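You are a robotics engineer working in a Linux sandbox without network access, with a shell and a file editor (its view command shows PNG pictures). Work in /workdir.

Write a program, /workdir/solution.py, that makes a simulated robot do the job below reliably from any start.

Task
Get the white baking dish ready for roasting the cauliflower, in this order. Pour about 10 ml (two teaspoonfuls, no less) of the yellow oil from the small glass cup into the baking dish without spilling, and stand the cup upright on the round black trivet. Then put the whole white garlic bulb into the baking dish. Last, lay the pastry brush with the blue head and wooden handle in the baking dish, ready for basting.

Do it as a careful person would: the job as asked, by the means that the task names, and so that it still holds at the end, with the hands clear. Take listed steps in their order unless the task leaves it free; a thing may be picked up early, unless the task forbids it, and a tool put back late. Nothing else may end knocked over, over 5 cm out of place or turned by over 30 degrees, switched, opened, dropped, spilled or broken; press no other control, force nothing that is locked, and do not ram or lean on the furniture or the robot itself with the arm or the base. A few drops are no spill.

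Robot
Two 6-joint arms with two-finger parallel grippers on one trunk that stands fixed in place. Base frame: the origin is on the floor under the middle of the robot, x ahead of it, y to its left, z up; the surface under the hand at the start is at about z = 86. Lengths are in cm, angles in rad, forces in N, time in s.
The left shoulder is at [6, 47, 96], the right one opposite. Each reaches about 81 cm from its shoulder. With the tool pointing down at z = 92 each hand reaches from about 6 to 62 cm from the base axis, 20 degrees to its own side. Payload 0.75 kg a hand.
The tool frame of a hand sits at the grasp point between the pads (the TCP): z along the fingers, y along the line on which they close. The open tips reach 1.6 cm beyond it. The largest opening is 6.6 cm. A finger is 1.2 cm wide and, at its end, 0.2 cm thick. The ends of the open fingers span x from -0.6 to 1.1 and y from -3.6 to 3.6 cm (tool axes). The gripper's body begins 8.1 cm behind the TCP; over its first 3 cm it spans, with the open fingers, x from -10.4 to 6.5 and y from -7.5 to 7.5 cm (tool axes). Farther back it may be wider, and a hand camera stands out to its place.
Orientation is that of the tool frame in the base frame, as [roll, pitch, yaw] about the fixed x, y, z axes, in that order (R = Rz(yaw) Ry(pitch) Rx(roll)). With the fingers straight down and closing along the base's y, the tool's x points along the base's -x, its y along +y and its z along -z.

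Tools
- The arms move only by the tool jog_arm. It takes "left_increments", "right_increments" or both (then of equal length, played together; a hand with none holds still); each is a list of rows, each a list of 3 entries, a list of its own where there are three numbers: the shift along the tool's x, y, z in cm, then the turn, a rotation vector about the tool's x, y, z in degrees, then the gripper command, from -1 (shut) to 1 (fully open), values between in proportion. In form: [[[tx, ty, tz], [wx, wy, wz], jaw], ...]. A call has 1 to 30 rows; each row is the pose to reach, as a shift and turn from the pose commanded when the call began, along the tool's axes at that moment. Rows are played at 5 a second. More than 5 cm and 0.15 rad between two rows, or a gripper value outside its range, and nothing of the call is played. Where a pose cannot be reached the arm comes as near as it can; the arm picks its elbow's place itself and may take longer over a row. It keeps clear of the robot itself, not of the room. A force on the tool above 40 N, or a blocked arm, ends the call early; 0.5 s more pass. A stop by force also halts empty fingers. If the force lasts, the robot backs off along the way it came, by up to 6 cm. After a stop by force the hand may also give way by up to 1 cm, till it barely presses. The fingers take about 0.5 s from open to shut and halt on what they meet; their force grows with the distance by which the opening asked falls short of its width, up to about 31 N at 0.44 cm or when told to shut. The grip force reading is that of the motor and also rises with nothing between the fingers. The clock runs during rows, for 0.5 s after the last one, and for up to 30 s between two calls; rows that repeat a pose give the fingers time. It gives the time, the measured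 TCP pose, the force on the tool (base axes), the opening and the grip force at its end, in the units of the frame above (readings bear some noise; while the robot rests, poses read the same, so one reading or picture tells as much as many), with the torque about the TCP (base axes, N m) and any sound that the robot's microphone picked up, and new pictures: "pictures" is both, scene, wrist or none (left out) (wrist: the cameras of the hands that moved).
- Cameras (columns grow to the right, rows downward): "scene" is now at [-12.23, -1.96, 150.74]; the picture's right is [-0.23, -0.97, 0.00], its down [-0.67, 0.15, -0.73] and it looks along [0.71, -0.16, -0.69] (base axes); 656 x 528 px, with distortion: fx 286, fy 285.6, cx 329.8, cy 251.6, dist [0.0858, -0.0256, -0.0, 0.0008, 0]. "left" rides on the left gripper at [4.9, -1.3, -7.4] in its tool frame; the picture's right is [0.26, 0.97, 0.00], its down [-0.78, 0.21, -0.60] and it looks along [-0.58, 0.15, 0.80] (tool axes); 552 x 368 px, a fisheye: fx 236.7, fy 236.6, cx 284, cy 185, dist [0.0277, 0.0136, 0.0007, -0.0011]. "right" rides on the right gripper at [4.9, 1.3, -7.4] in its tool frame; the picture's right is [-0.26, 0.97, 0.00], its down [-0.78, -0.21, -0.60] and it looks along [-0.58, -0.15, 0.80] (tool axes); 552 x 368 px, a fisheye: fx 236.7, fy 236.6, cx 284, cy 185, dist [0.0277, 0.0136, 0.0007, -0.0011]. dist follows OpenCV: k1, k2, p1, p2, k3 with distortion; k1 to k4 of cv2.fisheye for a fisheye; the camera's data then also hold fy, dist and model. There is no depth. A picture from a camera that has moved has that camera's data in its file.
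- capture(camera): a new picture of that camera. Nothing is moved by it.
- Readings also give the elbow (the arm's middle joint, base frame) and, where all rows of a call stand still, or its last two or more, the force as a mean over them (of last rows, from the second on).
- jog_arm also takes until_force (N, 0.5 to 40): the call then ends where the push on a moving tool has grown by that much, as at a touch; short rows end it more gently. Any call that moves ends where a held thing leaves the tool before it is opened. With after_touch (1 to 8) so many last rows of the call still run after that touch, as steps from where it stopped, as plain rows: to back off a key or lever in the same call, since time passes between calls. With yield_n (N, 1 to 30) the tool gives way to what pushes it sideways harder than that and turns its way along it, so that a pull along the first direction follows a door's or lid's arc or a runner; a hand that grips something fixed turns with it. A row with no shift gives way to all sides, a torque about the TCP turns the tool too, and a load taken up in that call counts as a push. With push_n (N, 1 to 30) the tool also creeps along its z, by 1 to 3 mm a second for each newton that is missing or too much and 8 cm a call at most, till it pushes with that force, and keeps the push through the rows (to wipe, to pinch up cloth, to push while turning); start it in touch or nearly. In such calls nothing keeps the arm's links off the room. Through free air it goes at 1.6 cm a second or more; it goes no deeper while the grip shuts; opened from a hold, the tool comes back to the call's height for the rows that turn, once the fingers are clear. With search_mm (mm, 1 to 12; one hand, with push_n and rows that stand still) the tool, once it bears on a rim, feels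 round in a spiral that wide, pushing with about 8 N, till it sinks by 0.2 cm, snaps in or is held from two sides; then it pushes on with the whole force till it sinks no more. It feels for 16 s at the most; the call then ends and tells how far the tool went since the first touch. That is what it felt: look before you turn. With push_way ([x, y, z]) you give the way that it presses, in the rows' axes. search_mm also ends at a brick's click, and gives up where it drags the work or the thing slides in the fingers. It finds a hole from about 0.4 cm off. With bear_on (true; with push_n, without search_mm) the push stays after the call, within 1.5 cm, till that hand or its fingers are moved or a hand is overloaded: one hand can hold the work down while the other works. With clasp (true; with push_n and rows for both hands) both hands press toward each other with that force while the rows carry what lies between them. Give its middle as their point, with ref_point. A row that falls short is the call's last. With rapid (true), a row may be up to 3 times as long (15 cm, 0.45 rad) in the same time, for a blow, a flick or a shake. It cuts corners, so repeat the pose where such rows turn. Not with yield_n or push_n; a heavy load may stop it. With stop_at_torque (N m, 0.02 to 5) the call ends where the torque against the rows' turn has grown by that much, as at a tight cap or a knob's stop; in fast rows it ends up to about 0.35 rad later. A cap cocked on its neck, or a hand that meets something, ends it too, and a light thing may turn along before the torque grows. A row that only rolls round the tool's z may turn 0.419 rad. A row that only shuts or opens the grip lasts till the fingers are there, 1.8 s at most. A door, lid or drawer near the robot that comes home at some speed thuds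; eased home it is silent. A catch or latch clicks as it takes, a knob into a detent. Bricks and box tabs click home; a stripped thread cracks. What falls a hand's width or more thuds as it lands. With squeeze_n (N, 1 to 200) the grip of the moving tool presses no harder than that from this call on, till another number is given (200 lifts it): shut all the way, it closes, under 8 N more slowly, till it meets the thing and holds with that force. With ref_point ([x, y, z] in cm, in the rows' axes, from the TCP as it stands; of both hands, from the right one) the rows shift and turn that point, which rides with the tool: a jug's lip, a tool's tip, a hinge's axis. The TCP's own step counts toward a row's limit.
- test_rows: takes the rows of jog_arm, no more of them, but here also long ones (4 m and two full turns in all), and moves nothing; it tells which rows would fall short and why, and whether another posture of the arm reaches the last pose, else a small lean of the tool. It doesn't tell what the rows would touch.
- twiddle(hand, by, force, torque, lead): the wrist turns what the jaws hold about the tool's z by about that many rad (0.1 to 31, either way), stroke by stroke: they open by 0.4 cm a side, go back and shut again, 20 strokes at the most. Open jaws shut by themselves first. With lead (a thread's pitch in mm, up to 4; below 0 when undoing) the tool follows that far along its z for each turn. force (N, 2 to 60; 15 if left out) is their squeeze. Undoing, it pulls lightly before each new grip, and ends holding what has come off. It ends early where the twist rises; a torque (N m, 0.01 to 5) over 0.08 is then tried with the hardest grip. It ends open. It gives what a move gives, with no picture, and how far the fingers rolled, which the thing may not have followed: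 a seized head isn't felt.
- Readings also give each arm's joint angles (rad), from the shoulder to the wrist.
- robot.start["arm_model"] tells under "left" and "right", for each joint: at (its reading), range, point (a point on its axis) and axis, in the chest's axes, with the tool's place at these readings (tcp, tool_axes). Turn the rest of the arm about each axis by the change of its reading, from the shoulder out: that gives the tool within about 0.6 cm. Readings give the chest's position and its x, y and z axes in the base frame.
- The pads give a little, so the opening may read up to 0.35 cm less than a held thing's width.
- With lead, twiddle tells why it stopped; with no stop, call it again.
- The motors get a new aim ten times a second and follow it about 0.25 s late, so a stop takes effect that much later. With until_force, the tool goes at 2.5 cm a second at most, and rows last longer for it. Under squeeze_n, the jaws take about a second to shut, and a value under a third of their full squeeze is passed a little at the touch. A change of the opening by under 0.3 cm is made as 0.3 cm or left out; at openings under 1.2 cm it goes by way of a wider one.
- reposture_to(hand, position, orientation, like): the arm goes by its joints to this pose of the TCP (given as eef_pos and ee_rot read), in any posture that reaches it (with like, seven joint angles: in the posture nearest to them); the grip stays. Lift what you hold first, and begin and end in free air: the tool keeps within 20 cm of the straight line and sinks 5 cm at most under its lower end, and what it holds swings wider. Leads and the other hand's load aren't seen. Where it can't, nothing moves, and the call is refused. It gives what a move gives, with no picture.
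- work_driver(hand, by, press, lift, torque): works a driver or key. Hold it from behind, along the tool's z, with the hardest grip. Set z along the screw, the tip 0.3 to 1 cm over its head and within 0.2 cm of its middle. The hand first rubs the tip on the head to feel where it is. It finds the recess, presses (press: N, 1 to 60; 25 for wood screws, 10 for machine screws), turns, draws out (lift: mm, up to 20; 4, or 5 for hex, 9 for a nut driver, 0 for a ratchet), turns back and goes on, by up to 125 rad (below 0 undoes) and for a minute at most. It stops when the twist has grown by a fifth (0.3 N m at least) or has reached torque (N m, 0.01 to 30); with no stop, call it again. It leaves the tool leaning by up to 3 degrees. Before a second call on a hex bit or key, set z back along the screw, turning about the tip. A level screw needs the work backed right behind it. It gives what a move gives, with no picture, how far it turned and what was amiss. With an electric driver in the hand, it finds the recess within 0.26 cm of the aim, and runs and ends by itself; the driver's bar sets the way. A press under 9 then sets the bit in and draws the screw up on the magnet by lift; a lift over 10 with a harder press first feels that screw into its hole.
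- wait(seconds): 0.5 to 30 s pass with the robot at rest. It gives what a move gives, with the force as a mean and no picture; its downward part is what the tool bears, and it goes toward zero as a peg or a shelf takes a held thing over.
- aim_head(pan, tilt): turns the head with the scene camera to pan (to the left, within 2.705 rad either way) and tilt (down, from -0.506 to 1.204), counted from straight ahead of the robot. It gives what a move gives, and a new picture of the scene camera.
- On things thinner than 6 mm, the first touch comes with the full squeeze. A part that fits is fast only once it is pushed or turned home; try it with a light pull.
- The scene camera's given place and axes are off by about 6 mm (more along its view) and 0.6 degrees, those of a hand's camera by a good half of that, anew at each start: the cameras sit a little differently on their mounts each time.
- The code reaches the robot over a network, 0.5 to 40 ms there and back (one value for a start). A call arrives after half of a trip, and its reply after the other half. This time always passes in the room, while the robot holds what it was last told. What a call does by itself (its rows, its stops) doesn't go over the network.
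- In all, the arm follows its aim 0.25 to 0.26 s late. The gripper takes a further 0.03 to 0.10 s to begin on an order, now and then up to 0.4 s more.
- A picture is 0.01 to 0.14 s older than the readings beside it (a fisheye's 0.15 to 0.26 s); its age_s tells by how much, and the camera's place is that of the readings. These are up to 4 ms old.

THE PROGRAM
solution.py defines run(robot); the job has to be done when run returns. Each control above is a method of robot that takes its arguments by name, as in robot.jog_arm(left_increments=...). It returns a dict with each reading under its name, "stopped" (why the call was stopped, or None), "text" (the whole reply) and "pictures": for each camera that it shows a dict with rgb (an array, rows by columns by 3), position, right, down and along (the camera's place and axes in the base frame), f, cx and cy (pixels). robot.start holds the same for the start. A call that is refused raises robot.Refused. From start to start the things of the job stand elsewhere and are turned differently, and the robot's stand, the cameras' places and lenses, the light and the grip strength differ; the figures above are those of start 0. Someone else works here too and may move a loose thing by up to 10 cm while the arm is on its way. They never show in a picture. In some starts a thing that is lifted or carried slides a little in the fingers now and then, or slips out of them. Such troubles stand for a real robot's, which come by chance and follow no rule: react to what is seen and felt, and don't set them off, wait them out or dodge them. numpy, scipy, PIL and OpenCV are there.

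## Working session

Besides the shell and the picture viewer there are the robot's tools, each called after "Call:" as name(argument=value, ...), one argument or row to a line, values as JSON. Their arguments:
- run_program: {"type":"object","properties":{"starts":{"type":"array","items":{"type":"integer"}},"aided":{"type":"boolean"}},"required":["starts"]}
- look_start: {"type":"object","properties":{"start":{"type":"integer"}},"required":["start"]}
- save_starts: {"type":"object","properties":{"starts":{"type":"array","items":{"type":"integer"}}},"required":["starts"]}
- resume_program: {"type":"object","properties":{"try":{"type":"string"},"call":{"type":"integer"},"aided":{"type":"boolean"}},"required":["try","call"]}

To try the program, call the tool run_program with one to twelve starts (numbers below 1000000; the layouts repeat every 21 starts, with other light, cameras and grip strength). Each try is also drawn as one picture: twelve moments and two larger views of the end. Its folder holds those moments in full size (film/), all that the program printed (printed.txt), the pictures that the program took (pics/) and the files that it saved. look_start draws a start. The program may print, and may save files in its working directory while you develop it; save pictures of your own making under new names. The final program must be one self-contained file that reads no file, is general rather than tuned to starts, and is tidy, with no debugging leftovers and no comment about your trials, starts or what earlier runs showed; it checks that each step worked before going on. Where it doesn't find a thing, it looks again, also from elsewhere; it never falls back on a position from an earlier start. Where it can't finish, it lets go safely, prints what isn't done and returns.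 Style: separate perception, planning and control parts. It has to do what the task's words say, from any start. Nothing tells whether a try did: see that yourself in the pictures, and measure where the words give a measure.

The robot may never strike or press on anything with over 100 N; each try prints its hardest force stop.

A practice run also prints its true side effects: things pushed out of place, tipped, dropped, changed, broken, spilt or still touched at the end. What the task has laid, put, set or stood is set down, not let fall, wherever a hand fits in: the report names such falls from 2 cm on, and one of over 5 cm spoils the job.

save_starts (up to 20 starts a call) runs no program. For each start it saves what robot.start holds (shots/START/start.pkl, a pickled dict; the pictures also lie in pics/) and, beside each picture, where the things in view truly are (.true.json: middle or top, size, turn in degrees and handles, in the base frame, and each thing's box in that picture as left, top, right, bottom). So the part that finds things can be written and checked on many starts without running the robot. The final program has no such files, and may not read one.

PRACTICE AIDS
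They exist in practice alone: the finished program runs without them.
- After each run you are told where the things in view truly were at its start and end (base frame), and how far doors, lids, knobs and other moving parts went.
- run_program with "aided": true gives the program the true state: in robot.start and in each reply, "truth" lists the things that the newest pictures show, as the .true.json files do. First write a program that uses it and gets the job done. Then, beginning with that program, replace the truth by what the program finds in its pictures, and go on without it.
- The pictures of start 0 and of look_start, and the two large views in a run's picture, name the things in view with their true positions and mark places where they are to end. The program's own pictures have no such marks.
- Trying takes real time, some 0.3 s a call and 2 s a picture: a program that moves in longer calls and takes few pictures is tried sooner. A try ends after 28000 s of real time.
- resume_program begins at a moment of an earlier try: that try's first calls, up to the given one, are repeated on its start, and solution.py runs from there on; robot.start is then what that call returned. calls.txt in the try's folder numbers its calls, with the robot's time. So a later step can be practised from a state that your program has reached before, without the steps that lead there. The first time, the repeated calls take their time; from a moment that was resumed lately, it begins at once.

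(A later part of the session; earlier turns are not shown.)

Call:
run_program(
  starts=[630002,630003,630006,630007,630008,630012,630013,630015,630017,630020,630023,630024],
  aided=true,
)

```text
start 630002: the program ran to its end; ended at 204 s after 119 calls; force stops 0; side effects: spilled 17 ml or g; oil cup is still touched; something was spilt; picture: runs/068_start630002/film.png
truly, at the start (base frame, cm): glass oil cup middle [73.3, -22.0, 88.2], turned -168.0 degrees; baking dish middle [33.3, -1.5, 88.7], turned -101.0 degrees; trivet middle [39.5, -45.3, 86.9], turned -45.0 degrees; garlic bulb middle [37.6, -23.1, 88.6], turned -83.0 degrees; pastry brush middle [39.5, 22.9, 86.6], turned -163.0 degrees; seasoning dish middle [58.2, -21.8, 87.2], turned -91.0 degrees; salt dish middle [59.0, 1.0, 87.2], turned -91.0 degrees; pepper dish middle [58.8, -9.8, 87.2], turned -90.0 degrees
truly, at the end (base frame, cm): glass oil cup middle [47.5, -28.4, 95.9], turned 179.0 degrees; baking dish middle [33.3, -1.5, 88.7], turned -101.0 degrees; trivet middle [39.5, -45.3, 86.9], turned -45.0 degrees; garlic bulb middle [37.6, -23.1, 88.6], turned -83.0 degrees; pastry brush middle [39.5, 22.9, 86.6], turned -163.0 degrees; seasoning dish middle [58.2, -21.8, 87.2], turned -91.0 degrees; pepper dish middle [58.8, -9.8, 87.2], turned -90.0 degrees; salt dish middle [59.0, 1.0, 87.2], turned -91.0 degrees; garlic dish middle [77.6, -33.7, 87.2], turned -93.0 degrees; hot plate dial middle [59.4, 55.5, 89.2], turned to -0.0 degrees (shut 0.0, open -240.0); butter pat middle [78.2, -8.5, 87.6]; butter bowl middle [78.0, -6.9, 88.1], turned -90.0 degrees; butter pat middle [80.4, -6.1, 88.2]; small mixing bowl middle [72.5, -58.5, 89.9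], turned -90.0 degrees; steel pot middle [73.5, 58.5, 99.9], turned -90.0 degrees
truly, parts that move: hot plate dial turns from 0 (shut) to -240 (open) degrees: -0 at the start, -0 to -0 on the way, -0 at the end
Poured about 11.1 ml.

start 630003: the program ran to its end; ended at 222 s after 141 calls; force stops 0; side effects: spilled 14 ml or g; oil cup is still touched; something was spilt; picture: runs/068_start630003/film.png
truly, at the start (base frame, cm): glass oil cup middle [73.1, -24.3, 88.2], turned -148.0 degrees; baking dish middle [37.9, -0.7, 88.7], turned -86.0 degrees; trivet middle [54.7, -42.9, 86.9], turned -177.0 degrees; garlic bulb middle [38.2, -35.4, 88.6], turned 175.0 degrees; pastry brush middle [46.8, 27.6, 86.6], turned -155.0 degrees; hot plate dial middle [59.4, 50.5, 89.2], turned to -0.0 degrees (shut 0.0, open -240.0); seasoning dish middle [58.2, -26.9, 87.2], turned -91.0 degrees; pepper dish middle [58.8, -14.8, 87.2], turned -90.0 degrees; salt dish middle [59.0, -4.0, 87.2], turned -91.0 degrees
truly, at the end (base frame, cm): glass oil cup middle [42.0, -34.4, 95.9], turned -162.0 degrees; baking dish middle [37.9, -0.7, 88.7], turned -86.0 degrees; trivet middle [54.7, -42.9, 86.9], turned -177.0 degrees; garlic bulb middle [38.2, -35.4, 88.6], turned 175.0 degrees; pastry brush middle [46.8, 27.6, 86.6], turned -155.0 degrees; seasoning dish middle [58.2, -26.9, 87.2], turned -91.0 degrees; pepper dish middle [58.8, -14.8, 87.2], turned -90.0 degrees; hot plate dial middle [59.4, 50.5, 89.2], turned to -0.0 degrees (shut 0.0, open -240.0); salt dish middle [59.0, -4.0, 87.2], turned -91.0 degrees; garlic dish middle [77.6, -38.7, 87.2], turned -93.0 degrees; teaspoon middle [57.5, -63.0, 86.7], turned -86.0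 degrees; steel pot middle [73.5, 53.5, 99.9], turned -90.0 degrees; butter pat middle [78.2, -13.5, 87.6]; butter bowl middle [78.0, -11.9, 88.1], turned -90.0 degrees
truly, parts that move: hot plate dial turns from 0 (shut) to -240 (open) degrees: -0 at the start, -0 to -0 on the way, -0 at the end
Poured about 12.2 ml.

start 630006: the program ran to its end; ended at 221 s after 135 calls; force stops 0; side effects: spilled 11 ml or g; oil cup is still touched; something was spilt; picture: runs/068_start630006/film.png
truly, at the start (base frame, cm): glass oil cup middle [77.2, -23.5, 88.2], turned 100.0 degrees; baking dish middle [35.4, -1.2, 88.7], turned 0.0 degrees; trivet middle [32.6, -44.8, 86.9], turned 13.0 degrees; garlic bulb middle [32.0, -21.3, 88.6], turned -163.0 degrees; pastry brush middle [30.7, 30.9, 86.6], turned 6.0 degrees; seasoning dish middle [58.2, -21.8, 87.2], turned -91.0 degrees; pepper dish middle [58.8, -9.8, 87.2], turned -90.0 degrees; salt dish middle [59.0, 1.0, 87.2], turned -91.0 degrees
truly, at the end (base frame, cm): glass oil cup middle [47.8, -28.6, 95.8], turned 110.0 degrees; baking dish middle [35.4, -1.2, 88.7], turned 0.0 degrees; trivet middle [32.6, -44.8, 86.9], turned 13.0 degrees; garlic bulb middle [32.0, -21.3, 88.6], turned -163.0 degrees; pastry brush middle [30.7, 30.9, 86.6], turned 6.0 degrees; seasoning dish middle [58.2, -21.8, 87.2], turned -91.0 degrees; pepper dish middle [58.8, -9.8, 87.2], turned -90.0 degrees; salt dish middle [59.0, 1.0, 87.2], turned -91.0 degrees; garlic dish middle [77.6, -33.7, 87.2], turned -93.0 degrees; hot plate dial middle [59.4, 55.5, 89.2], turned to -0.0 degrees (shut 0.0, open -240.0); teaspoon middle [57.5, -58.0, 86.7], turned -86.0 degrees; butter pat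 middle [78.2, -8.5, 87.6]; butter bowl middle [78.0, -6.9, 88.1], turned -90.0 degrees; butter pat middle [80.4, -6.1, 88.2]; small mixing bowl middle [72.5, -58.5, 89.9], turned -90.0 degrees; steel pot middle [73.5, 58.5, 99.9], turned -90.0 degrees
truly, parts that move: hot plate dial turns from 0 (shut) to -240 (open) degrees: -0 at the start, -0 to -0 on the way, -0 at the end
Poured about 12.0 ml.

start 630007: the program ran to its end; ended at 208 s after 130 calls; force stops 0; side effects: spilled 15 ml or g; oil cup is still touched; something was spilt; picture: runs/068_start630007/film.png
truly, at the start (base frame, cm): glass oil cup middle [69.8, -26.6, 88.2], turned 34.0 degrees; baking dish middle [35.4, -9.8, 88.7], turned 1.0 degrees; trivet middle [34.8, -50.0, 86.9], turned -5.0 degrees; garlic bulb middle [38.6, -29.1, 88.6], turned 160.0 degrees; pastry brush middle [46.4, 23.7, 86.6], turned 20.0 degrees; hot plate dial middle [59.4, 50.5, 89.2], turned to -0.0 degrees (shut 0.0, open -240.0); steel pot middle [73.5, 53.5, 99.9], turned -90.0 degrees; seasoning dish middle [58.2, -26.8, 87.2], turned -91.0 degrees; hot plate middle [73.4, 53.5, 89.7], turned -90.0 degrees; pepper dish middle [58.8, -14.8, 87.2], turned -90.0 degrees
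truly, at the end (base frame, cm): glass oil cup middle [41.3, -28.9, 95.8], turned 29.0 degrees; baking dish middle [35.4, -9.8, 88.7], turned 1.0 degrees; trivet middle [34.8, -50.0, 86.9], turned -5.0 degrees; garlic bulb middle [38.6, -29.1, 88.6], turned 160.0 degrees; pastry brush middle [46.4, 23.7, 86.6], turned 20.0 degrees; seasoning dish middle [58.2, -26.8, 87.2], turned -91.0 degrees; pepper dish middle [58.8, -14.8, 87.2], turned -90.0 degrees; salt dish middle [59.0, -4.0, 87.2], turned -91.0 degrees; hot plate dial middle [59.4, 50.5, 89.2], turned to -0.0 degrees (shut 0.0, open -240.0); steel pot middle [73.5, 53.5, 99.9], turned -90.0 degrees; garlic dish middle [77.6, -38.7, 87.2], turned -93.0 degrees; butter pat middle [78.2, -13.5, 87.6]; butter bowl middle [78.0, -11.9, 88.1], turned -90.0 degrees; teaspoon middle [57.5, -63.0, 86.7], turned -86.0 degrees; butter pat middle [80.4, -11.1, 88.2]
truly, parts that move: hot plate dial turns from 0 (shut) to -240 (open) degrees: -0 at the start, -0 to -0 on the way, -0 at the end
Poured about 11.2 ml.

start 630008: the program ran to its end; ended at 212 s after 134 calls; force stops 0; side effects: spilled 10 ml or g; oil cup is still touched; something was spilt; picture: runs/068_start630008/film.png
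truly, at the start (base frame, cm): glass oil cup middle [72.7, -23.3, 88.2], turned -14.0 degrees; baking dish middle [34.9, -8.9, 88.7], turned 174.0 degrees; trivet middle [41.8, -47.2, 86.9], turned -14.0 degrees; garlic bulb middle [33.6, -28.2, 88.6], turned 72.0 degrees; pastry brush middle [43.1, 18.0, 86.6], turned 161.0 degrees; hot plate dial middle [59.4, 50.5, 89.2], turned to -0.0 degrees (shut 0.0, open -240.0); seasoning dish middle [58.2, -26.9, 87.2], turned -91.0 degrees; steel pot middle [73.5, 53.5, 99.9], turned -90.0 degrees; pepper dish middle [58.8, -14.8, 87.2], turned -90.0 degrees; hot plate middle [73.4, 53.5, 89.7], turned -90.0 degrees
truly, at the end (base frame, cm): glass oil cup middle [39.6, -30.5, 95.7], turned 12.0 degrees; baking dish middle [34.9, -8.9, 88.7], turned 174.0 degrees; trivet middle [41.8, -47.2, 86.9], turned -14.0 degrees; garlic bulb middle [33.6, -28.2, 88.6], turned 72.0 degrees; pastry brush middle [43.1, 18.0, 86.6], turned 161.0 degrees; seasoning dish middle [58.2, -26.9, 87.2], turned -91.0 degrees; pepper dish middle [58.8, -14.8, 87.2], turned -90.0 degrees; hot plate dial middle [59.4, 50.5, 89.2], turned to -0.0 degrees (shut 0.0, open -240.0); salt dish middle [59.0, -4.0, 87.2], turned -91.0 degrees; steel pot middle [73.5, 53.5, 99.9], turned -90.0 degrees; garlic dish middle [77.6, -38.7, 87.2], turned -93.0 degrees
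truly, parts that move: hot plate dial turns from 0 (shut) to -240 (open) degrees: -0 at the start, -0 to -0 on the way, -0 at the end
Poured about 11.5 ml.

start 630012: the program ran to its end; ended at 214 s after 134 calls; force stops 0; side effects: spilled 11 ml or g; oil cup is still touched; something was spilt; picture: runs/068_start630012/film.png
truly, at the start (base frame, cm): glass oil cup middle [73.1, -34.8, 88.2], turned -82.0 degrees; baking dish middle [42.5, -4.7, 88.7], turned 87.0 degrees; trivet middle [36.8, -45.4, 86.9], turned 167.0 degrees; garlic bulb middle [47.5, -28.1, 88.6], turned 145.0 degrees; pastry brush middle [45.6, 24.0, 86.6], turned -102.0 degrees; hot plate dial middle [64.4, 50.5, 89.2], turned to -0.0 degrees (shut 0.0, open -240.0); seasoning dish middle [63.2, -26.8, 87.2], turned -91.0 degrees; steel pot middle [78.5, 53.5, 99.9], turned -90.0 degrees; pepper dish middle [63.8, -14.8, 87.2], turned -90.0 degrees; hot plate middle [78.4, 53.5, 89.7], turned -90.0 degrees
truly, at the end (base frame, cm): glass oil cup middle [40.5, -29.0, 95.8], turned -72.0 degrees; baking dish middle [42.5, -4.7, 88.7], turned 87.0 degrees; trivet middle [36.8, -45.4, 86.9], turned 167.0 degrees; garlic bulb middle [47.5, -28.1, 88.6], turned 145.0 degrees; pastry brush middle [45.6, 24.0, 86.6], turned -102.0 degrees; seasoning dish middle [63.2, -26.8, 87.2], turned -91.0 degrees; pepper dish middle [63.8, -14.8, 87.2], turned -90.0 degrees; salt dish middle [64.0, -4.0, 87.2], turned -91.0 degrees; hot plate dial middle [64.4, 50.5, 89.2], turned to -0.0 degrees (shut 0.0, open -240.0)
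truly, parts that move: hot plate dial turns from 0 (shut) to -240 (open) degrees: -0 at the start, -0 to -0 on the way, -0 at the end
Poured about 10.9 ml.

start 630013: the program ran to its end; ended at 207 s after 121 calls; force stops 0; side effects: spilled 18 ml or g; oil cup is still touched; something was spilt; picture: runs/068_start630013/film.png
truly, at the start (base frame, cm): glass oil cup middle [74.8, -22.3, 88.2], turned 58.0 degrees; baking dish middle [38.0, -1.0, 88.7], turned -90.0 degrees; trivet middle [38.8, -41.4, 86.9], turned 154.0 degrees; garlic bulb middle [38.0, -24.3, 88.6], turned 14.0 degrees; pastry brush middle [48.7, 21.8, 86.6], turned 166.0 degrees; seasoning dish middle [58.2, -21.8, 87.2], turned -91.0 degrees; salt dish middle [59.0, 1.0, 87.2], turned -91.0 degrees; pepper dish middle [58.8, -9.8, 87.2], turned -90.0 degrees
truly, at the end (base frame, cm): glass oil cup middle [40.4, -30.7, 95.5], turned 80.0 degrees; baking dish middle [38.0, -1.0, 88.7], turned -90.0 degrees; trivet middle [38.8, -41.4, 86.9], turned 154.0 degrees; garlic bulb middle [38.0, -24.3, 88.6], turned 14.0 degrees; pastry brush middle [48.7, 21.8, 86.6], turned 166.0 degrees; seasoning dish middle [58.2, -21.8, 87.2], turned -91.0 degrees; pepper dish middle [58.8, -9.8, 87.2], turned -90.0 degrees; hot plate dial middle [59.4, 55.5, 89.2], turned to -0.0 degrees (shut 0.0, open -240.0); salt dish middle [59.0, 1.0, 87.2], turned -91.0 degrees; garlic dish middle [77.6, -33.7, 87.2], turned -93.0 degrees; steel pot middle [73.5, 58.5, 99.9], turned -90.0 degrees
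truly, parts that move: hot plate dial turns from 0 (shut) to -240 (open) degrees: -0 at the start, -0 to -0 on the way, -0 at the end
Poured about 11.0 ml.

start 630015: the program ran to its end; ended at 219 s after 134 calls; force stops 0; side effects: spilled 10 ml or g; oil cup is still touched; something was spilt; picture: runs/068_start630015/film.png
truly, at the start (base frame, cm): glass oil cup middle [66.6, -20.1, 88.2], turned 88.0 degrees; baking dish middle [37.3, -4.0, 88.7], turned -179.0 degrees; trivet middle [32.9, -43.5, 86.9], turned -135.0 degrees; garlic bulb middle [33.4, -24.8, 88.6], turned 71.0 degrees; pastry brush middle [39.1, 24.6, 86.6], turned 133.0 degrees; seasoning dish middle [58.2, -21.9, 87.2], turned -91.0 degrees; salt dish middle [59.0, 1.0, 87.2], turned -91.0 degrees; pepper dish middle [58.8, -9.8, 87.2], turned -90.0 degrees
truly, at the end (base frame, cm): glass oil cup middle [41.7, -28.8, 95.9], turned 87.0 degrees; baking dish middle [37.3, -4.0, 88.7], turned -179.0 degrees; trivet middle [32.9, -43.5, 86.9], turned -135.0 degrees; garlic bulb middle [33.4, -24.8, 88.6], turned 71.0 degrees; pastry brush middle [39.1, 24.6, 86.6], turned 133.0 degrees; seasoning dish middle [58.2, -21.9, 87.2], turned -91.0 degrees; pepper dish middle [58.8, -9.8, 87.2], turned -90.0 degrees; hot plate dial middle [59.4, 55.5, 89.2], turned to -0.0 degrees (shut 0.0, open -240.0); salt dish middle [59.0, 1.0, 87.2], turned -91.0 degrees; teaspoon middle [57.5, -58.0, 86.7], turned -86.0 degrees; garlic dish middle [77.6, -33.7, 87.2], turned -93.0 degrees; steel pot middle [73.5, 58.5, 99.9], turned -90.0 degrees; butter pat middle [78.2, -8.5, 87.6]; butter bowl middle [78.0, -6.9, 88.1], turned -90.0 degrees
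truly, parts that move: hot plate dial turns from 0 (shut) to -240 (open) degrees: -0 at the start, -0 to -0 on the way, -0 at the end
Poured about 11.4 ml.

start 630017: the program ran to its end; ended at 218 s after 135 calls; force stops 0; side effects: spilled 12 ml or g; oil cup is still touched; something was spilt; picture: runs/068_start630017/film.png
truly, at the start (base frame, cm): glass oil cup middle [69.6, -21.9, 88.2], turned 53.0 degrees; baking dish middle [36.2, 0.2, 88.7], turned -106.0 degrees; trivet middle [32.3, -42.0, 86.9], turned -128.0 degrees; garlic bulb middle [42.5, -23.4, 88.6], turned -31.0 degrees; pastry brush middle [37.6, 25.2, 86.6], turned -176.0 degrees; hot plate dial middle [59.4, 55.5, 89.2], turned to -0.0 degrees (shut 0.0, open -240.0); steel pot middle [73.5, 58.5, 99.9], turned -90.0 degrees; hot plate middle [73.4, 58.5, 89.7], turned -90.0 degrees; teaspoon middle [57.5, -58.0, 86.7], turned -86.0 degrees
truly, at the end (base frame, cm): glass oil cup middle [41.7, -28.7, 95.4], turned 47.0 degrees; baking dish middle [36.2, 0.2, 88.7], turned -106.0 degrees; trivet middle [32.3, -42.0, 86.9], turned -128.0 degrees; garlic bulb middle [42.5, -23.4, 88.6], turned -31.0 degrees; pastry brush middle [37.6, 25.2, 86.6], turned -176.0 degrees; seasoning dish middle [58.2, -21.8, 87.2], turned -91.0 degrees; pepper dish middle [58.8, -9.8, 87.2], turned -90.0 degrees; salt dish middle [59.0, 1.0, 87.2], turned -91.0 degrees; hot plate dial middle [59.4, 55.5, 89.2], turned to -0.0 degrees (shut 0.0, open -240.0); garlic dish middle [77.6, -33.7, 87.2], turned -93.0 degrees; teaspoon middle [57.5, -58.0, 86.7], turned -86.0 degrees; steel pot middle [73.5, 58.5, 99.9], turned -90.0 degrees; butter pat middle [78.2, -8.5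, 87.6]; butter bowl middle [78.0, -6.9, 88.1], turned -90.0 degrees
truly, parts that move: hot plate dial turns from 0 (shut) to -240 (open) degrees: -0 at the start, -0 to -0 on the way, -0 at the end
Poured about 10.9 ml.

start 630020: the program ran to its end; ended at 207 s after 124 calls; force stops 0; side effects: spilled 17 ml or g; oil cup is still touched; something was spilt; picture: runs/068_start630020/film.png
truly, at the start (base frame, cm): glass oil cup middle [67.1, -15.8, 88.2], turned 178.0 degrees; baking dish middle [36.3, 2.3, 88.7], turned -167.0 degrees; trivet middle [48.9, -36.4, 86.9], turned 173.0 degrees; garlic bulb middle [30.0, -20.8, 88.6], turned -27.0 degrees; pastry brush middle [48.2, 24.9, 86.6], turned -8.0 degrees; seasoning dish middle [58.2, -21.8, 87.2], turned -91.0 degrees; pepper dish middle [58.8, -9.8, 87.2], turned -90.0 degrees; salt dish middle [59.0, 1.0, 87.2], turned -91.0 degrees
truly, at the end (base frame, cm): glass oil cup middle [42.3, -28.4, 95.7], turned 175.0 degrees; baking dish middle [36.3, 2.3, 88.7], turned -167.0 degrees; trivet middle [48.9, -36.4, 86.9], turned 173.0 degrees; garlic bulb middle [30.0, -20.8, 88.6], turned -27.0 degrees; pastry brush middle [48.2, 24.9, 86.6], turned -8.0 degrees; seasoning dish middle [58.2, -21.8, 87.2], turned -91.0 degrees; pepper dish middle [58.8, -9.8, 87.2], turned -90.0 degrees; salt dish middle [59.0, 1.0, 87.2], turned -91.0 degrees; hot plate dial middle [59.4, 55.5, 89.2], turned to -0.0 degrees (shut 0.0, open -240.0); garlic dish middle [77.6, -33.7, 87.2], turned -93.0 degrees; teaspoon middle [57.5, -58.0, 86.7], turned -86.0 degrees; steel pot middle [73.5, 58.5, 99.9], turned -90.0 degrees; butter pat middle [78.2, -8.5, 87.6]; butter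 bowl middle [78.0, -6.9, 88.1], turned -90.0 degrees
truly, parts that move: hot plate dial turns from 0 (shut) to -240 (open) degrees: -0 at the start, -0 to -0 on the way, -0 at the end
Poured about 12.3 ml.

start 630023: the program ran to its end; ended at 206 s after 124 calls; force stops 0; side effects: spilled 18 ml or g; oil cup is still touched; something was spilt; picture: runs/068_start630023/film.png
truly, at the start (base frame, cm): glass oil cup middle [73.3, -22.0, 88.2], turned -168.0 degrees; baking dish middle [33.3, -1.5, 88.7], turned -101.0 degrees; trivet middle [39.5, -45.3, 86.9], turned -45.0 degrees; garlic bulb middle [37.6, -23.1, 88.6], turned -83.0 degrees; pastry brush middle [39.5, 22.9, 86.6], turned -163.0 degrees; hot plate dial middle [59.4, 55.5, 89.2], turned to -0.0 degrees (shut 0.0, open -240.0); steel pot middle [73.5, 58.5, 99.9], turned -90.0 degrees; seasoning dish middle [58.2, -21.8, 87.2], turned -91.0 degrees; pepper dish middle [58.8, -9.8, 87.2], turned -90.0 degrees; hot plate middle [73.4, 58.5, 89.7], turned -90.0 degrees; salt dish middle [59.0, 1.0, 87.2], turned -91.0 degrees
truly, at the end (base frame, cm): glass oil cup middle [46.5, -29.1, 95.7], turned -163.0 degrees; baking dish middle [33.3, -1.5, 88.7], turned -101.0 degrees; trivet middle [39.5, -45.3, 86.9], turned -45.0 degrees; garlic bulb middle [37.6, -23.1, 88.6], turned -83.0 degrees; pastry brush middle [39.5, 22.9, 86.6], turned -163.0 degrees; seasoning dish middle [58.2, -21.8, 87.2], turned -91.0 degrees; pepper dish middle [58.8, -9.8, 87.2], turned -90.0 degrees; salt dish middle [59.0, 1.0, 87.2], turned -91.0 degrees; hot plate dial middle [59.4, 55.5, 89.2], turned to -0.0 degrees (shut 0.0, open -240.0); garlic dish middle [77.6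, -33.7, 87.2], turned -93.0 degrees; teaspoon middle [57.5, -58.0, 86.7], turned -86.0 degrees; butter pat middle [78.2, -8.5, 87.6]; butter pat middle [76.9, -5.7, 87.1]; butter bowl middle [78.0, -6.9, 88.1], turned -90.0 degrees; butter pat middle [80.4, -6.1, 88.2]; steel pot middle [73.5, 58.5, 99.9], turned -90.0 degrees
truly, parts that move: hot plate dial turns from 0 (shut) to -240 (open) degrees: -0 at the start, -0 to -0 on the way, -0 at the end
Poured about 11.4 ml.

start 630024: the program ran to its end; ended at 212 s after 124 calls; force stops 0; side effects: spilled 14 ml or g; oil cup is still touched; something was spilt; picture: runs/068_start630024/film.png
truly, at the start (base frame, cm): glass oil cup middle [73.1, -24.3, 88.2], turned -148.0 degrees; baking dish middle [37.9, -0.7, 88.7], turned -86.0 degrees; trivet middle [54.7, -42.9, 86.9], turned -177.0 degrees; garlic bulb middle [38.2, -35.4, 88.6], turned 175.0 degrees; pastry brush middle [46.8, 27.6, 86.6], turned -155.0 degrees; seasoning dish middle [58.2, -26.8, 87.2], turned -91.0 degrees; salt dish middle [59.0, -4.0, 87.2], turned -91.0 degrees; pepper dish middle [58.8, -14.8, 87.2], turned -90.0 degrees
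truly, at the end (base frame, cm): glass oil cup middle [46.6, -29.5, 95.7], turned -139.0 degrees; baking dish middle [37.9, -0.7, 88.7], turned -86.0 degrees; trivet middle [54.7, -42.9, 86.9], turned -177.0 degrees; garlic bulb middle [38.2, -35.4, 88.6], turned 175.0 degrees; pastry brush middle [46.8, 27.6, 86.6], turned -155.0 degrees; seasoning dish middle [58.2, -26.8, 87.2], turned -91.0 degrees; pepper dish middle [58.8, -14.8, 87.2], turned -90.0 degrees; salt dish middle [59.0, -4.0, 87.2], turned -91.0 degrees; hot plate dial middle [59.4, 50.5, 89.2], turned to -0.0 degrees (shut 0.0, open -240.0); garlic dish middle [77.6, -38.7, 87.2], turned -93.0 degrees; butter pat middle [78.2, -13.5, 87.6]; butter bowl middle [78.0, -11.9, 88.1], turned -90.0 degrees; butter pat middle [80.4, -11.1, 88.2]; teaspoon middle [57.5, -63.0, 86.7], turned -86.0 degrees; steel pot middle [73.5, 53.5, 99.9], turned -90.0 degrees
truly, parts that move: hot plate dial turns from 0 (shut) to -240 (open) degrees: -0 at the start, -0 to -0 on the way, -0 at the end
Poured about 11.3 ml.
```

```bash
cd /workdir/dev; cp final_060.py ../solution.py
```

```text
(no output)
```

```bash
cd /workdir/dev; ls; ls src; cat mk.py; cat x_f0.py; cat x_f1.py; cat x_spill.py; wc -l src/*.py; ls ../runs | tail -5
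```

```text
a29.py
a33.py
after.py
after2.py
area.npy
ba.py
ba2.txt
ba6.txt
ba_005_start0.pkl
ba_005_start2.pkl
ba_005_start6.pkl
base.py
base2.py
cal0.py
cam.py
cupv.py
dm.py
e1.py
e2.py
e3.py
e4.py
e5.py
e6.py
e6h.py
e7.py
ed.py
ends.py
fake.py
fb.py
final_045.py
final_054.py
final_060.py
fitm.py
g1.py
g2.py
g3.py
g4.py
g5.py
harness.py
hc.py
hc2.py
hc3.py
hc4.py
held.py
held2.py
hr.py
kin.py
lastpud.py
lay.py
lev.py
lib.py
list.py
m0.png
m1.png
marg.py
mc.py
mcg.py
mk.py
mont.py
mv.pkl
mv1.py
mv2.npy
mv2.py
mv3.py
mv4.py
p1.npy
p1.py
pd1.py
pd2.py
pd3.py
pd4.py
pud.py
pud2.py
pud3.py
pud4.py
pud5.py
pud6.py
pud7.py
pud8.py
pud9.py
reg.py
reg2.py
res.py
sil.pkl
sil.py
sil2.py
src
src_027
src_037
src_039
src_042
src_045
src_054
src_060
steps.py
steps2.py
sw.py
sw2.py
sw3.py
t.py
t1.py
t10.py
t2.py
t3.py
t4.py
t5.py
t6.py
t7.py
t8.py
t9.py
tf.py
tk.py
tp.py
tp2.py
tv.py
tv2.py
tv3.py
tv4.py
tv5.py
tv6.py
v.png
v1.py
v2.png
v2.py
v3.py
vanish.py
x_alarm.py
x_br.py
x_close.py
x_f0.py
x_f1.py
x_flow.py
x_flow2.py
x_model.py
x_none.py
x_p1.py
x_plan.py
x_pour.py
x_spill.py
x_state.py
x_survey.py
x_swing.py
x_takeout.py
x_tight.py
x_tilt.py
x_tilt0.py
x_under.py
a_geometry.py
b_camera.py
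c_finders.py
d_planning.py
e_control.py
f_job.py
import sys,glob
src=''.join(open(f).read() for f in sorted(glob.glob('/workdir/dev/src/*.py')))
if len(sys.argv)>1: src+=open('/workdir/dev/harness.py').read()+''.join(open('/workdir/dev/'+f).read() for f in sys.argv[1:])
open('/workdir/solution.py','w').write(src)
POUR_FIRST=False
POUR_FIRST=True

def empty_on_table(job):
    arm=job.right; held=job.look_at_held_cup(); K=arm.kinematics
    opts=[]
    for x,y,off,tw in product((44,50),(-32,-38),range(-30,61,15),(0,20,40)):
        d=lying_at([x,y],0); opts.append((abs(off-15)/90+tw/120,Pour(d,(0,0),bearing(d.position-K.shoulder)+off,tw)))
    Z=TABLE_Z+7.5
    p=cheapest(opts,lambda p:strain(K,[arm.pose]+[p.tool(held,t,Z) for t in (0,25,50,75,100)],arm.joints),'table')
    arm.move(p.tool(held,0,Z),pace=2.0)
    for t in (25,50,75,100): arm.move(p.tool(held,t,Z),turn_pace=2.0)
    job.link.call('wait',seconds=10); job.link.look('right')
    for t in (75,50,25,0): arm.move(p.tool(held,t,Z),turn_pace=4.0)
    job.link.look('right'); job.scene()
def experiment(robot):
    job=Job(robot)
    job.persist(job.calibrate)
    job.persist(job.pour_oil if POUR_FIRST else job.take_cup)
    empty_on_table(job)
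  197 src/a_geometry.py
  267 src/b_camera.py
  323 src/c_finders.py
  315 src/d_planning.py
  207 src/e_control.py
  410 src/f_job.py
 1719 total
068_start630015
068_start630017
068_start630020
068_start630023
068_start630024
```

```bash
cd /workdir/dev; python mk.py x_f0.py x_spill.py; python -c "import ast;ast.parse(open('/workdir/solution.py').read())"; cat src/f_job.py
```

```text
# ======================================================================================
# The job
# ======================================================================================

OIL_AIM, OIL_ENOUGH = 11.3, 10.9  # ml; 10 and a margin for the error of the measure
OIL_RUNNING = 6.0  # ml; a puddle of this size leaves no doubt that the oil runs
OIL_UNSEEN = 3.5  # ml; so much may count as poured on the strength of the tilt alone
SLOWEST_FLOW, FASTEST_FLOW = 0.6, 2.0  # ml for each further degree of tilt
PUDDLE_WEIGHTS = {"left": 1.0, "scene": 0.87, "right": 0.83}  # the poorer a camera's view, the less it counts
FIRST_TILT, LAST_TILT = 25.0, 90.0
DISH_DOUBT = 0.06  # a misfit above this may mean that the dish has been moved
ATTEMPTS = 5
HEAD_PANS, HEAD_TILT = (-0.1, -0.55, 0.35), 0.8
PARKING = {"right": (28, -20, 112), "left": (28, -5, 112)}
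OUTLOOKS = {
    "left": [(34, 25, 109), (40, 25, 101, 0, 50), (40, 30, 101, 0, -50), (46, 40, 104, -15),
             (46, 35, 102, 25, 0, 20), (38, 30, 102, 10, 0, -20)],
    "right": [(35, 10, 110), (42, 15, 102, 0, 50), (42, 8, 102, 0, -50), (46, 25, 106, -15), (54, 28, 101, 5),
              (60, 22, 100, 28, 0, -20), (57, 15, 100, 25, 0, 20), (56, 12, 100, 10)]}


class Job:
    def __init__(self, robot):
        self.link = Link(robot)
        self.right, self.left = Arm(self.link, "right"), Arm(self.link, "left")
        self.pan = self.dish = self.trivet = None
        self.corners = list(product((1, -1), repeat=2))  # where in the dish the oil may go; only one once it is chosen
        self.oil = self.oil_seen = 0.0  # poured so far, and the largest puddle that has been measured
        self.tilt = FIRST_TILT  # how far the cup has been tipped for it
        self.garlic_lifted = self.brush_lifted = False
        self.garlic_side = None  # the sign of its y in the dish's frame

    # ---- looking

    def park(self, arm):
        pose = outlook(arm.kinematics, *PARKING[arm.hand])
        if arm.pose.gap(pose)[0] > 3:
            arm.swing_to(pose)

    def scene(self, pan=HEAD_PANS[0]):
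        if pan != self.pan:
            self.link.call("aim_head", pan=pan, tilt=HEAD_TILT)
            self.pan = pan
        return self.link.look("scene")

    def head_views(self):
        return (self.scene(pan) for pan in HEAD_PANS)

    def all_views(self, arm):
        """Pictures from ever other places: a free arm gets out of the head's way, and then looks too."""
        self.park(arm)
        yield from self.head_views()
        for numbers in OUTLOOKS[arm.hand]:
            arm.swing_to(outlook(arm.kinematics, *numbers))
            yield self.link.look(arm.hand)

    def views_past(self, arm):
        """Pictures of the head, for which a hand that holds something rises out of the way if need be."""
        yield self.scene()
        arm.rise(12)
        yield from self.head_views()

    def rising_views(self, arm):
        """Pictures of a hand's camera from where it is, and then from higher up."""
        yield self.link.look(arm.hand)
        arm.rise(6)
        yield self.link.look(arm.hand)

    def close_views(self, arm, poses):
        for pose in poses:
            if arm.kinematics.posture(pose) is not None:
                arm.swing_to(pose)
                yield self.link.look(arm.hand)

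    @staticmethod
    def first_found(find, views):
        return next((found for found in map(find, views) if found is not None), None)

    def seek(self, what, find, views):
        found = self.first_found(find, views)
        if found is None:
            raise Setback(f"{what} is nowhere to be seen")
        return found

    def seek_closely(self, what, guess, reach, closer, find):
        """Look with the right hand's camera at the places within reach that a picture from afar suggests."""
        arm = self.right

        def confirm(place):
            views = self.close_views(arm, [closer(arm.kinematics, place)])
            return self.first_found(lambda camera: find(camera, place), views)

        def follow_up(camera):
            places = [place for place in guess(camera, self.dish) if apart(place, arm.kinematics.shoulder) < reach]
            return self.first_found(confirm, places[:3])

        return self.seek(what, follow_up, self.all_views(arm))

    def calibrate(self):
        self.park(self.right)
        self.park(self.left)
        views = [("scene", self.scene(), None)]
        for arm in (self.left, self.right):
            for numbers in OUTLOOKS[arm.hand]:
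                arm.swing_to(outlook(arm.kinematics, *numbers))
                views.append((arm.hand, self.link.look(arm.hand), self.link.joint_readings(arm.hand)))
            self.park(arm)
        if min(self.link.calibration.fit(views).values()) < 40:
            raise Setback("the cameras' pictures do not agree")

    def locate_dish(self, views):
        """Find the dish anew, without swapping its ends. Tells whether it has been moved."""
        known, self.dish = self.dish, self.seek("the baking dish", find_dish, views)
        if known is None:
            return True
        swing = wrapped(bearing(self.dish.axes[:, 0]) - bearing(known.axes[:, 0]), 180)
        self.dish = Pose(self.dish.position, turn("z", swing) @ known.axes)
        return apart(self.dish.position, known.position) > 1.0 or abs(swing) > 5

    def locate_trivet(self, views):
        """Find the trivet anew. Tells whether it has been moved."""
        known, self.trivet = self.trivet, self.seek("the trivet", find_trivet, views)
        return known is None or apart(self.trivet, known) > 3.0

    # ---- taking and carrying

    def close_in(self, arm, what, find, thing, tool, stages):
        """Bring the tool near its grip by stages, each a shift from it, and after each see where the thing is by then.

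        Gives the small change of the thing's pose that the tool has to follow.
        """
        moved = Pose(np.zeros(3), np.eye(3))
        for index, shift in enumerate(stages):
            arm.settle((moved @ tool).shifted(shift), 0.3 if index else 1.0, pace=1.2 if index else 2.5)
            seen = self.first_found(lambda camera: find(camera, thing.position), self.rising_views(arm))
            if seen is None or apart(seen.position, thing.position) > 2.5:
                raise Setback(f"{what} is no longer where it was")
            moved = seen @ thing.inverse()
        return moved

    def work_in_dish(self, arm, stages):
        """Run the generator stages() and look at the dish whenever it pauses; start over if the dish has been moved."""
        start, allowed = arm.pose, DISH_DOUBT
        for _ in range(ATTEMPTS):
            misfits = (dish_misfit(self.scene(), self.dish) for _ in stages())
            alarm = next((misfit for misfit in misfits if misfit > allowed), None)
            if alarm is None:
                return
            arm.lift_level(start.position[2])
            self.park(self.left if arm is self.right else self.right)
            arm.move(start, pace=2.0)
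            if not self.locate_dish(self.head_views()):  # the hand only hid too much of it
                allowed = alarm + DISH_DOUBT
        raise Setback("the dish does not stay in its place")

    def lift(self, arm, outline):
        """Lift what the hand has taken; if it lies under the dish's rim or handle, draw it out first."""
        points = (arm.pose @ arm.hold.held).place(outline)
        if not clear_of_dish(self.dish, points):
            arm.settle(way_out(arm.kinematics, arm.joints, self.dish, points), 0.5, tries=1, pace=0.8)
            arm.hold.origin = arm.joints
        arm.move(raised(arm.pose, LIFT), pace=1.2)

    def lay_in_dish(self, arm, goals_for, jaw, droop=0.0):
        """Set down what the hand has lifted at the best of its goals; what droops is carried higher by that much."""
        held = arm.hold.held

        def stages():
            goal = cheapest(goals_for(held), setting_down(arm.kinematics, arm.joints, held), "the dish")
            tool = goal @ held.inverse()
            arm.settle(raised(tool, LIFT + droop), 0.5, pace=2.0)
            yield
            arm.move(raised(tool, 1.5), pace=1.2)
            yield
            arm.move(raised(tool, 0.1), pace=0.6)

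        if droop:
            arm.rise(droop)
        self.work_in_dish(arm, stages)
        arm.release(jaw)
        arm.move(raised(arm.pose, LIFT + 1), pace=1.2)

    # ---- the oil

    def take_cup(self):
        arm = self.right
        arm.jaw = HALF_OPEN
        self.locate_dish(self.all_views(arm))
        self.locate_trivet(self.all_views(arm))
        rim = self.seek_closely("the oil cup", guess_cup_places, CUP_REACH, cup_outlook, find_cup)
        tool, cup = plan_pinch(arm.kinematics, rim.position)
        back = before_pinch(tool).position - tool.position
        moved = self.close_in(arm, "the cup", find_cup, rim, tool, [back, 0.45 * back])
        arm.take(moved @ tool, moved @ cup, (0.08, 1.6), 200)
        arm.move(raised(before_pinch(moved @ tool), LIFT - 3), pace=1.0)

    def look_at_held_cup(self):
        """Measure how the cup hangs in the fingers, and give that pose."""
        arm = self.right
        rim = find_held_cup(self.link.look("right"), arm.pose @ arm.hold.held)
        if rim is not None:
            arm.hold.held = arm.pose.inverse() @ rim
        return arm.hold.held

    def carry_cup(self, plan):
        """Go to the tool pose that plan(held) gives with its result; plan anew there, as the cup may have slid."""
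        for _ in range(2):
            hover, result = plan(self.look_at_held_cup())
            self.right.settle(hover, 0.5, pace=2.0)
        return result

    def poured(self, pour):
        """The oil in the dish (ml). A hand or a reflection can hide some of it, so the largest measure counts."""
        cup = self.right.pose @ self.right.hold.held
        measures = {name: measure_puddle(self.link.look(name), pour.spot, cup) for name in PUDDLE_WEIGHTS}
        volumes = [volume * PUDDLE_WEIGHTS[name] for name, volume in measures.items() if volume is not None]
        if not volumes:
            raise Setback("the dish's floor is hidden")
        return max(volumes)

    def tip_further(self, pour, held):
        """Tip the cup by a step that cannot give much more than what is missing, and see how much has come."""
        step = np.clip((OIL_AIM - self.oil) / FASTEST_FLOW, 0.9, 3.0)
        self.tilt += step
        self.corners = [pour.corner]
        self.right.move(pour.tool(held, self.tilt), turn_pace=2.0, hold=12)
        self.oil_seen = max(self.oil_seen, self.poured(pour))
        at_least = self.oil + step * SLOWEST_FLOW if self.oil > OIL_RUNNING else 0.0
        self.oil = np.clip(at_least, self.oil_seen, self.oil_seen + OIL_UNSEEN)

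    def pouring_stages(self):
        """Lower the cup into the dish, tip it on till there is enough oil, and raise it again."""
        arm = self.right

        def plan(held):
            way = plan_pour(self.link.kinematics, arm.joints, held, self.dish, self.corners)
            return way.hover(held), way

        pour = self.carry_cup(plan)
        self.left.swing_to(plan_watch(self.left.kinematics, pour, arm.hold.held))
        yield
        held = self.look_at_held_cup()
        over_rim = pour.tool(held, FIRST_TILT - 8, DISH_RIM_Z + 0.8)
        arm.move(over_rim, turn_pace=4.0)
        yield
        arm.move(pour.tool(held, FIRST_TILT), pace=1.0)
        while self.oil < OIL_ENOUGH and self.tilt < LAST_TILT:
            yield
            self.tip_further(pour, held)
        arm.move(pour.tool(held, FIRST_TILT), turn_pace=4.0)
        arm.move(over_rim, pace=1.0)
        arm.move(pour.hover(held), turn_pace=4.0)

    def pour_oil(self):
        self.take_cup()
        self.work_in_dish(self.right, self.pouring_stages)
        if self.oil < OIL_ENOUGH:
            raise Setback(f"the cup gave only {self.oil:.0f} ml")
        print(f"Poured about {self.oil:.1f} ml.")
        self.park(self.left)

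    def cup_is_on_trivet(self):
        arm = self.right
        self.locate_trivet(self.all_views(arm))
        poses = [raised(closer(arm.kinematics, self.trivet), 2) for closer in (cup_outlook, top_outlook)]
        rim = self.first_found(lambda camera: find_cup(camera, self.trivet, TRIVET_TOP_Z), self.close_views(arm, poses))
        return rim is not None and apart(rim.position, self.trivet) < TRIVET_RADIUS - 3

    def stand_cup(self):
        arm = self.right
        if not arm.hold:
            if self.cup_is_on_trivet():
                return
            self.take_cup()
        obstacles = dish_obstacles(self.dish)
        obstacles += [round_obstacle(place, GARLIC_RADIUS, TABLE_Z + GARLIC_HEIGHT)
                      for place in guess_garlic_places(self.scene(), self.dish)]

        def plan(held):
            goals = any_heading(arm.kinematics, held, self.trivet + CUP_RIM_HEIGHT * UP, PINCH_BEARING)
            best = cheapest(goals, setting_down(arm.kinematics, arm.joints, held, obstacles), "the trivet")
            return raised(best, LIFT) @ held.inverse(), best @ held.inverse()

        for _ in range(ATTEMPTS):
            tool = self.carry_cup(plan)
            if not self.locate_trivet(self.views_past(arm)):
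                arm.move(raised(tool, 1.2), pace=1.2)
                if not self.locate_trivet(self.views_past(arm)):
                    break
                arm.lift_level(tool.position[2] + LIFT)
        else:
            raise Setback("the trivet does not stay in its place")
        arm.move(raised(tool, -0.15), pace=0.5)
        arm.release(HALF_OPEN)
        arm.move(before_pinch(arm.pose), pace=1.0)
        arm.rise(6)
        if not self.cup_is_on_trivet():
            raise Setback("the cup does not stand on the trivet")

    # ---- the garlic and the brush

    def garlic_is_in_dish(self):
        self.locate_dish(self.all_views(self.right))
        place = self.first_found(lambda camera: find_garlic_in_dish(camera, self.dish), self.head_views())
        if place is not None:
            self.garlic_side = math.copysign(1, self.dish.inverse().place(place)[1])
        return place is not None

    def put_garlic(self):
        arm = self.right
        arm.jaw = OPEN
        if self.garlic_lifted and self.garlic_is_in_dish():
            return
        self.locate_dish(self.all_views(arm))

        def find(camera, near):
            return find_garlic(camera, near, self.dish)

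        def goals_for(held):
            return garlic_goals(arm.kinematics, held, self.dish, self.corners[0])

        garlic = self.seek_closely("the garlic", guess_garlic_places, GARLIC_REACH, top_outlook, find)
        obstacles = [*dish_obstacles(self.dish), round_obstacle(self.trivet, TRIVET_RADIUS, TRIVET_TOP_Z),
                     round_obstacle(self.trivet, CUP_RADIUS, TRIVET_TOP_Z + CUP_HEIGHT)]
        tool = plan_grip(arm.kinematics, garlic, garlic_grips(arm.kinematics, garlic), goals_for,
                         obstacles, "the garlic")
        moved = self.close_in(arm, "the garlic", find, garlic, tool, [6 * UP, 3.5 * UP])
        arm.take(moved @ tool, moved @ garlic, (4.0, 6.3), 20)
        self.garlic_lifted = True
        self.lift(arm, GARLIC_OUTLINE)
        self.lay_in_dish(arm, goals_for, OPEN)
        if not self.garlic_is_in_dish():
            raise Setback("the garlic is not in the dish")

    def brush_is_in_dish(self):
        self.locate_dish(self.all_views(self.left))
        return self.first_found(lambda camera: find_brush_in_dish(camera, self.dish), self.head_views()) is not None

    def lay_brush(self):
        arm = self.left
        arm.jaw = HALF_OPEN
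        if self.brush_lifted and self.brush_is_in_dish():
            return
        self.locate_dish(self.all_views(arm))

        def find(camera, near):
            return find_brush(camera, near, expected=brush)

        def goals_for(_):
            return brush_goals(self.dish, self.garlic_side)

        brush = self.seek("the brush", find_brush, self.all_views(arm))
        tool = plan_grip(arm.kinematics, brush, brush_grips(arm.kinematics, brush), goals_for,
                         dish_obstacles(self.dish), "the brush")
        arm.swing_to(raised(tool, 12))
        moved = self.close_in(arm, "the brush", find, brush, tool, [6 * UP, 2.5 * UP])
        arm.take(moved @ tool, moved @ brush, (0.7, 3.0), 200)
        self.brush_lifted = True
        self.lift(arm, BRUSH_OUTLINE)
        droop = measure_brush_droop(self.link.look(arm.hand), arm.pose, arm.hold.held)
        self.lay_in_dish(arm, goals_for, -0.1, 1.2 * droop if droop > 0.8 else 0.0)
        if not self.brush_is_in_dish():
            raise Setback("the brush is not in the dish")

    # ---- setbacks

    def let_go(self, arm):
        """Put back what the hand holds, open it and lift it clear."""
        if arm.hold:
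            above = way_up(arm.kinematics, arm.hold.origin, LIFT)
            arm.lift_level(above.position[2])
            arm.move(above, pace=2.0)
            arm.move(arm.kinematics.forward(arm.hold.origin), pace=0.8)
        if arm.jaw == SHUT:
            arm.release(OPEN if arm.opening > 2.5 else HALF_OPEN)
        if arm.pose.position[2] < TABLE_Z + 12:
            arm.rise(TABLE_Z + 13 - arm.pose.position[2])

    def clear_hands(self):
        for arm in (self.left, self.right):
            self.let_go(arm)
            self.park(arm)

    def persist(self, step):
        """Try a step till it works, each time after a setback with the hands cleared. Tells whether it did."""
        for attempt in range(ATTEMPTS):
            try:
                if attempt:
                    self.clear_hands()
                step()
                return True
            except Setback as setback:
                print(f"Setback: {setback}.")
        return False


def run(robot):
    job = Job(robot)
    steps = {"calibrate the cameras": job.calibrate,
             "pour the oil into the dish": job.pour_oil,
             "stand the cup on the trivet": job.stand_cup,
             "put the garlic into the dish": job.put_garlic,
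             "lay the brush in the dish": job.lay_brush}
    for index, step in enumerate(steps.values()):
        if not job.persist(step):
            job.persist(job.clear_hands)
            print("Not done: " + "; ".join(list(steps)[index:]) + ".")
            return
    print("Done.")
```

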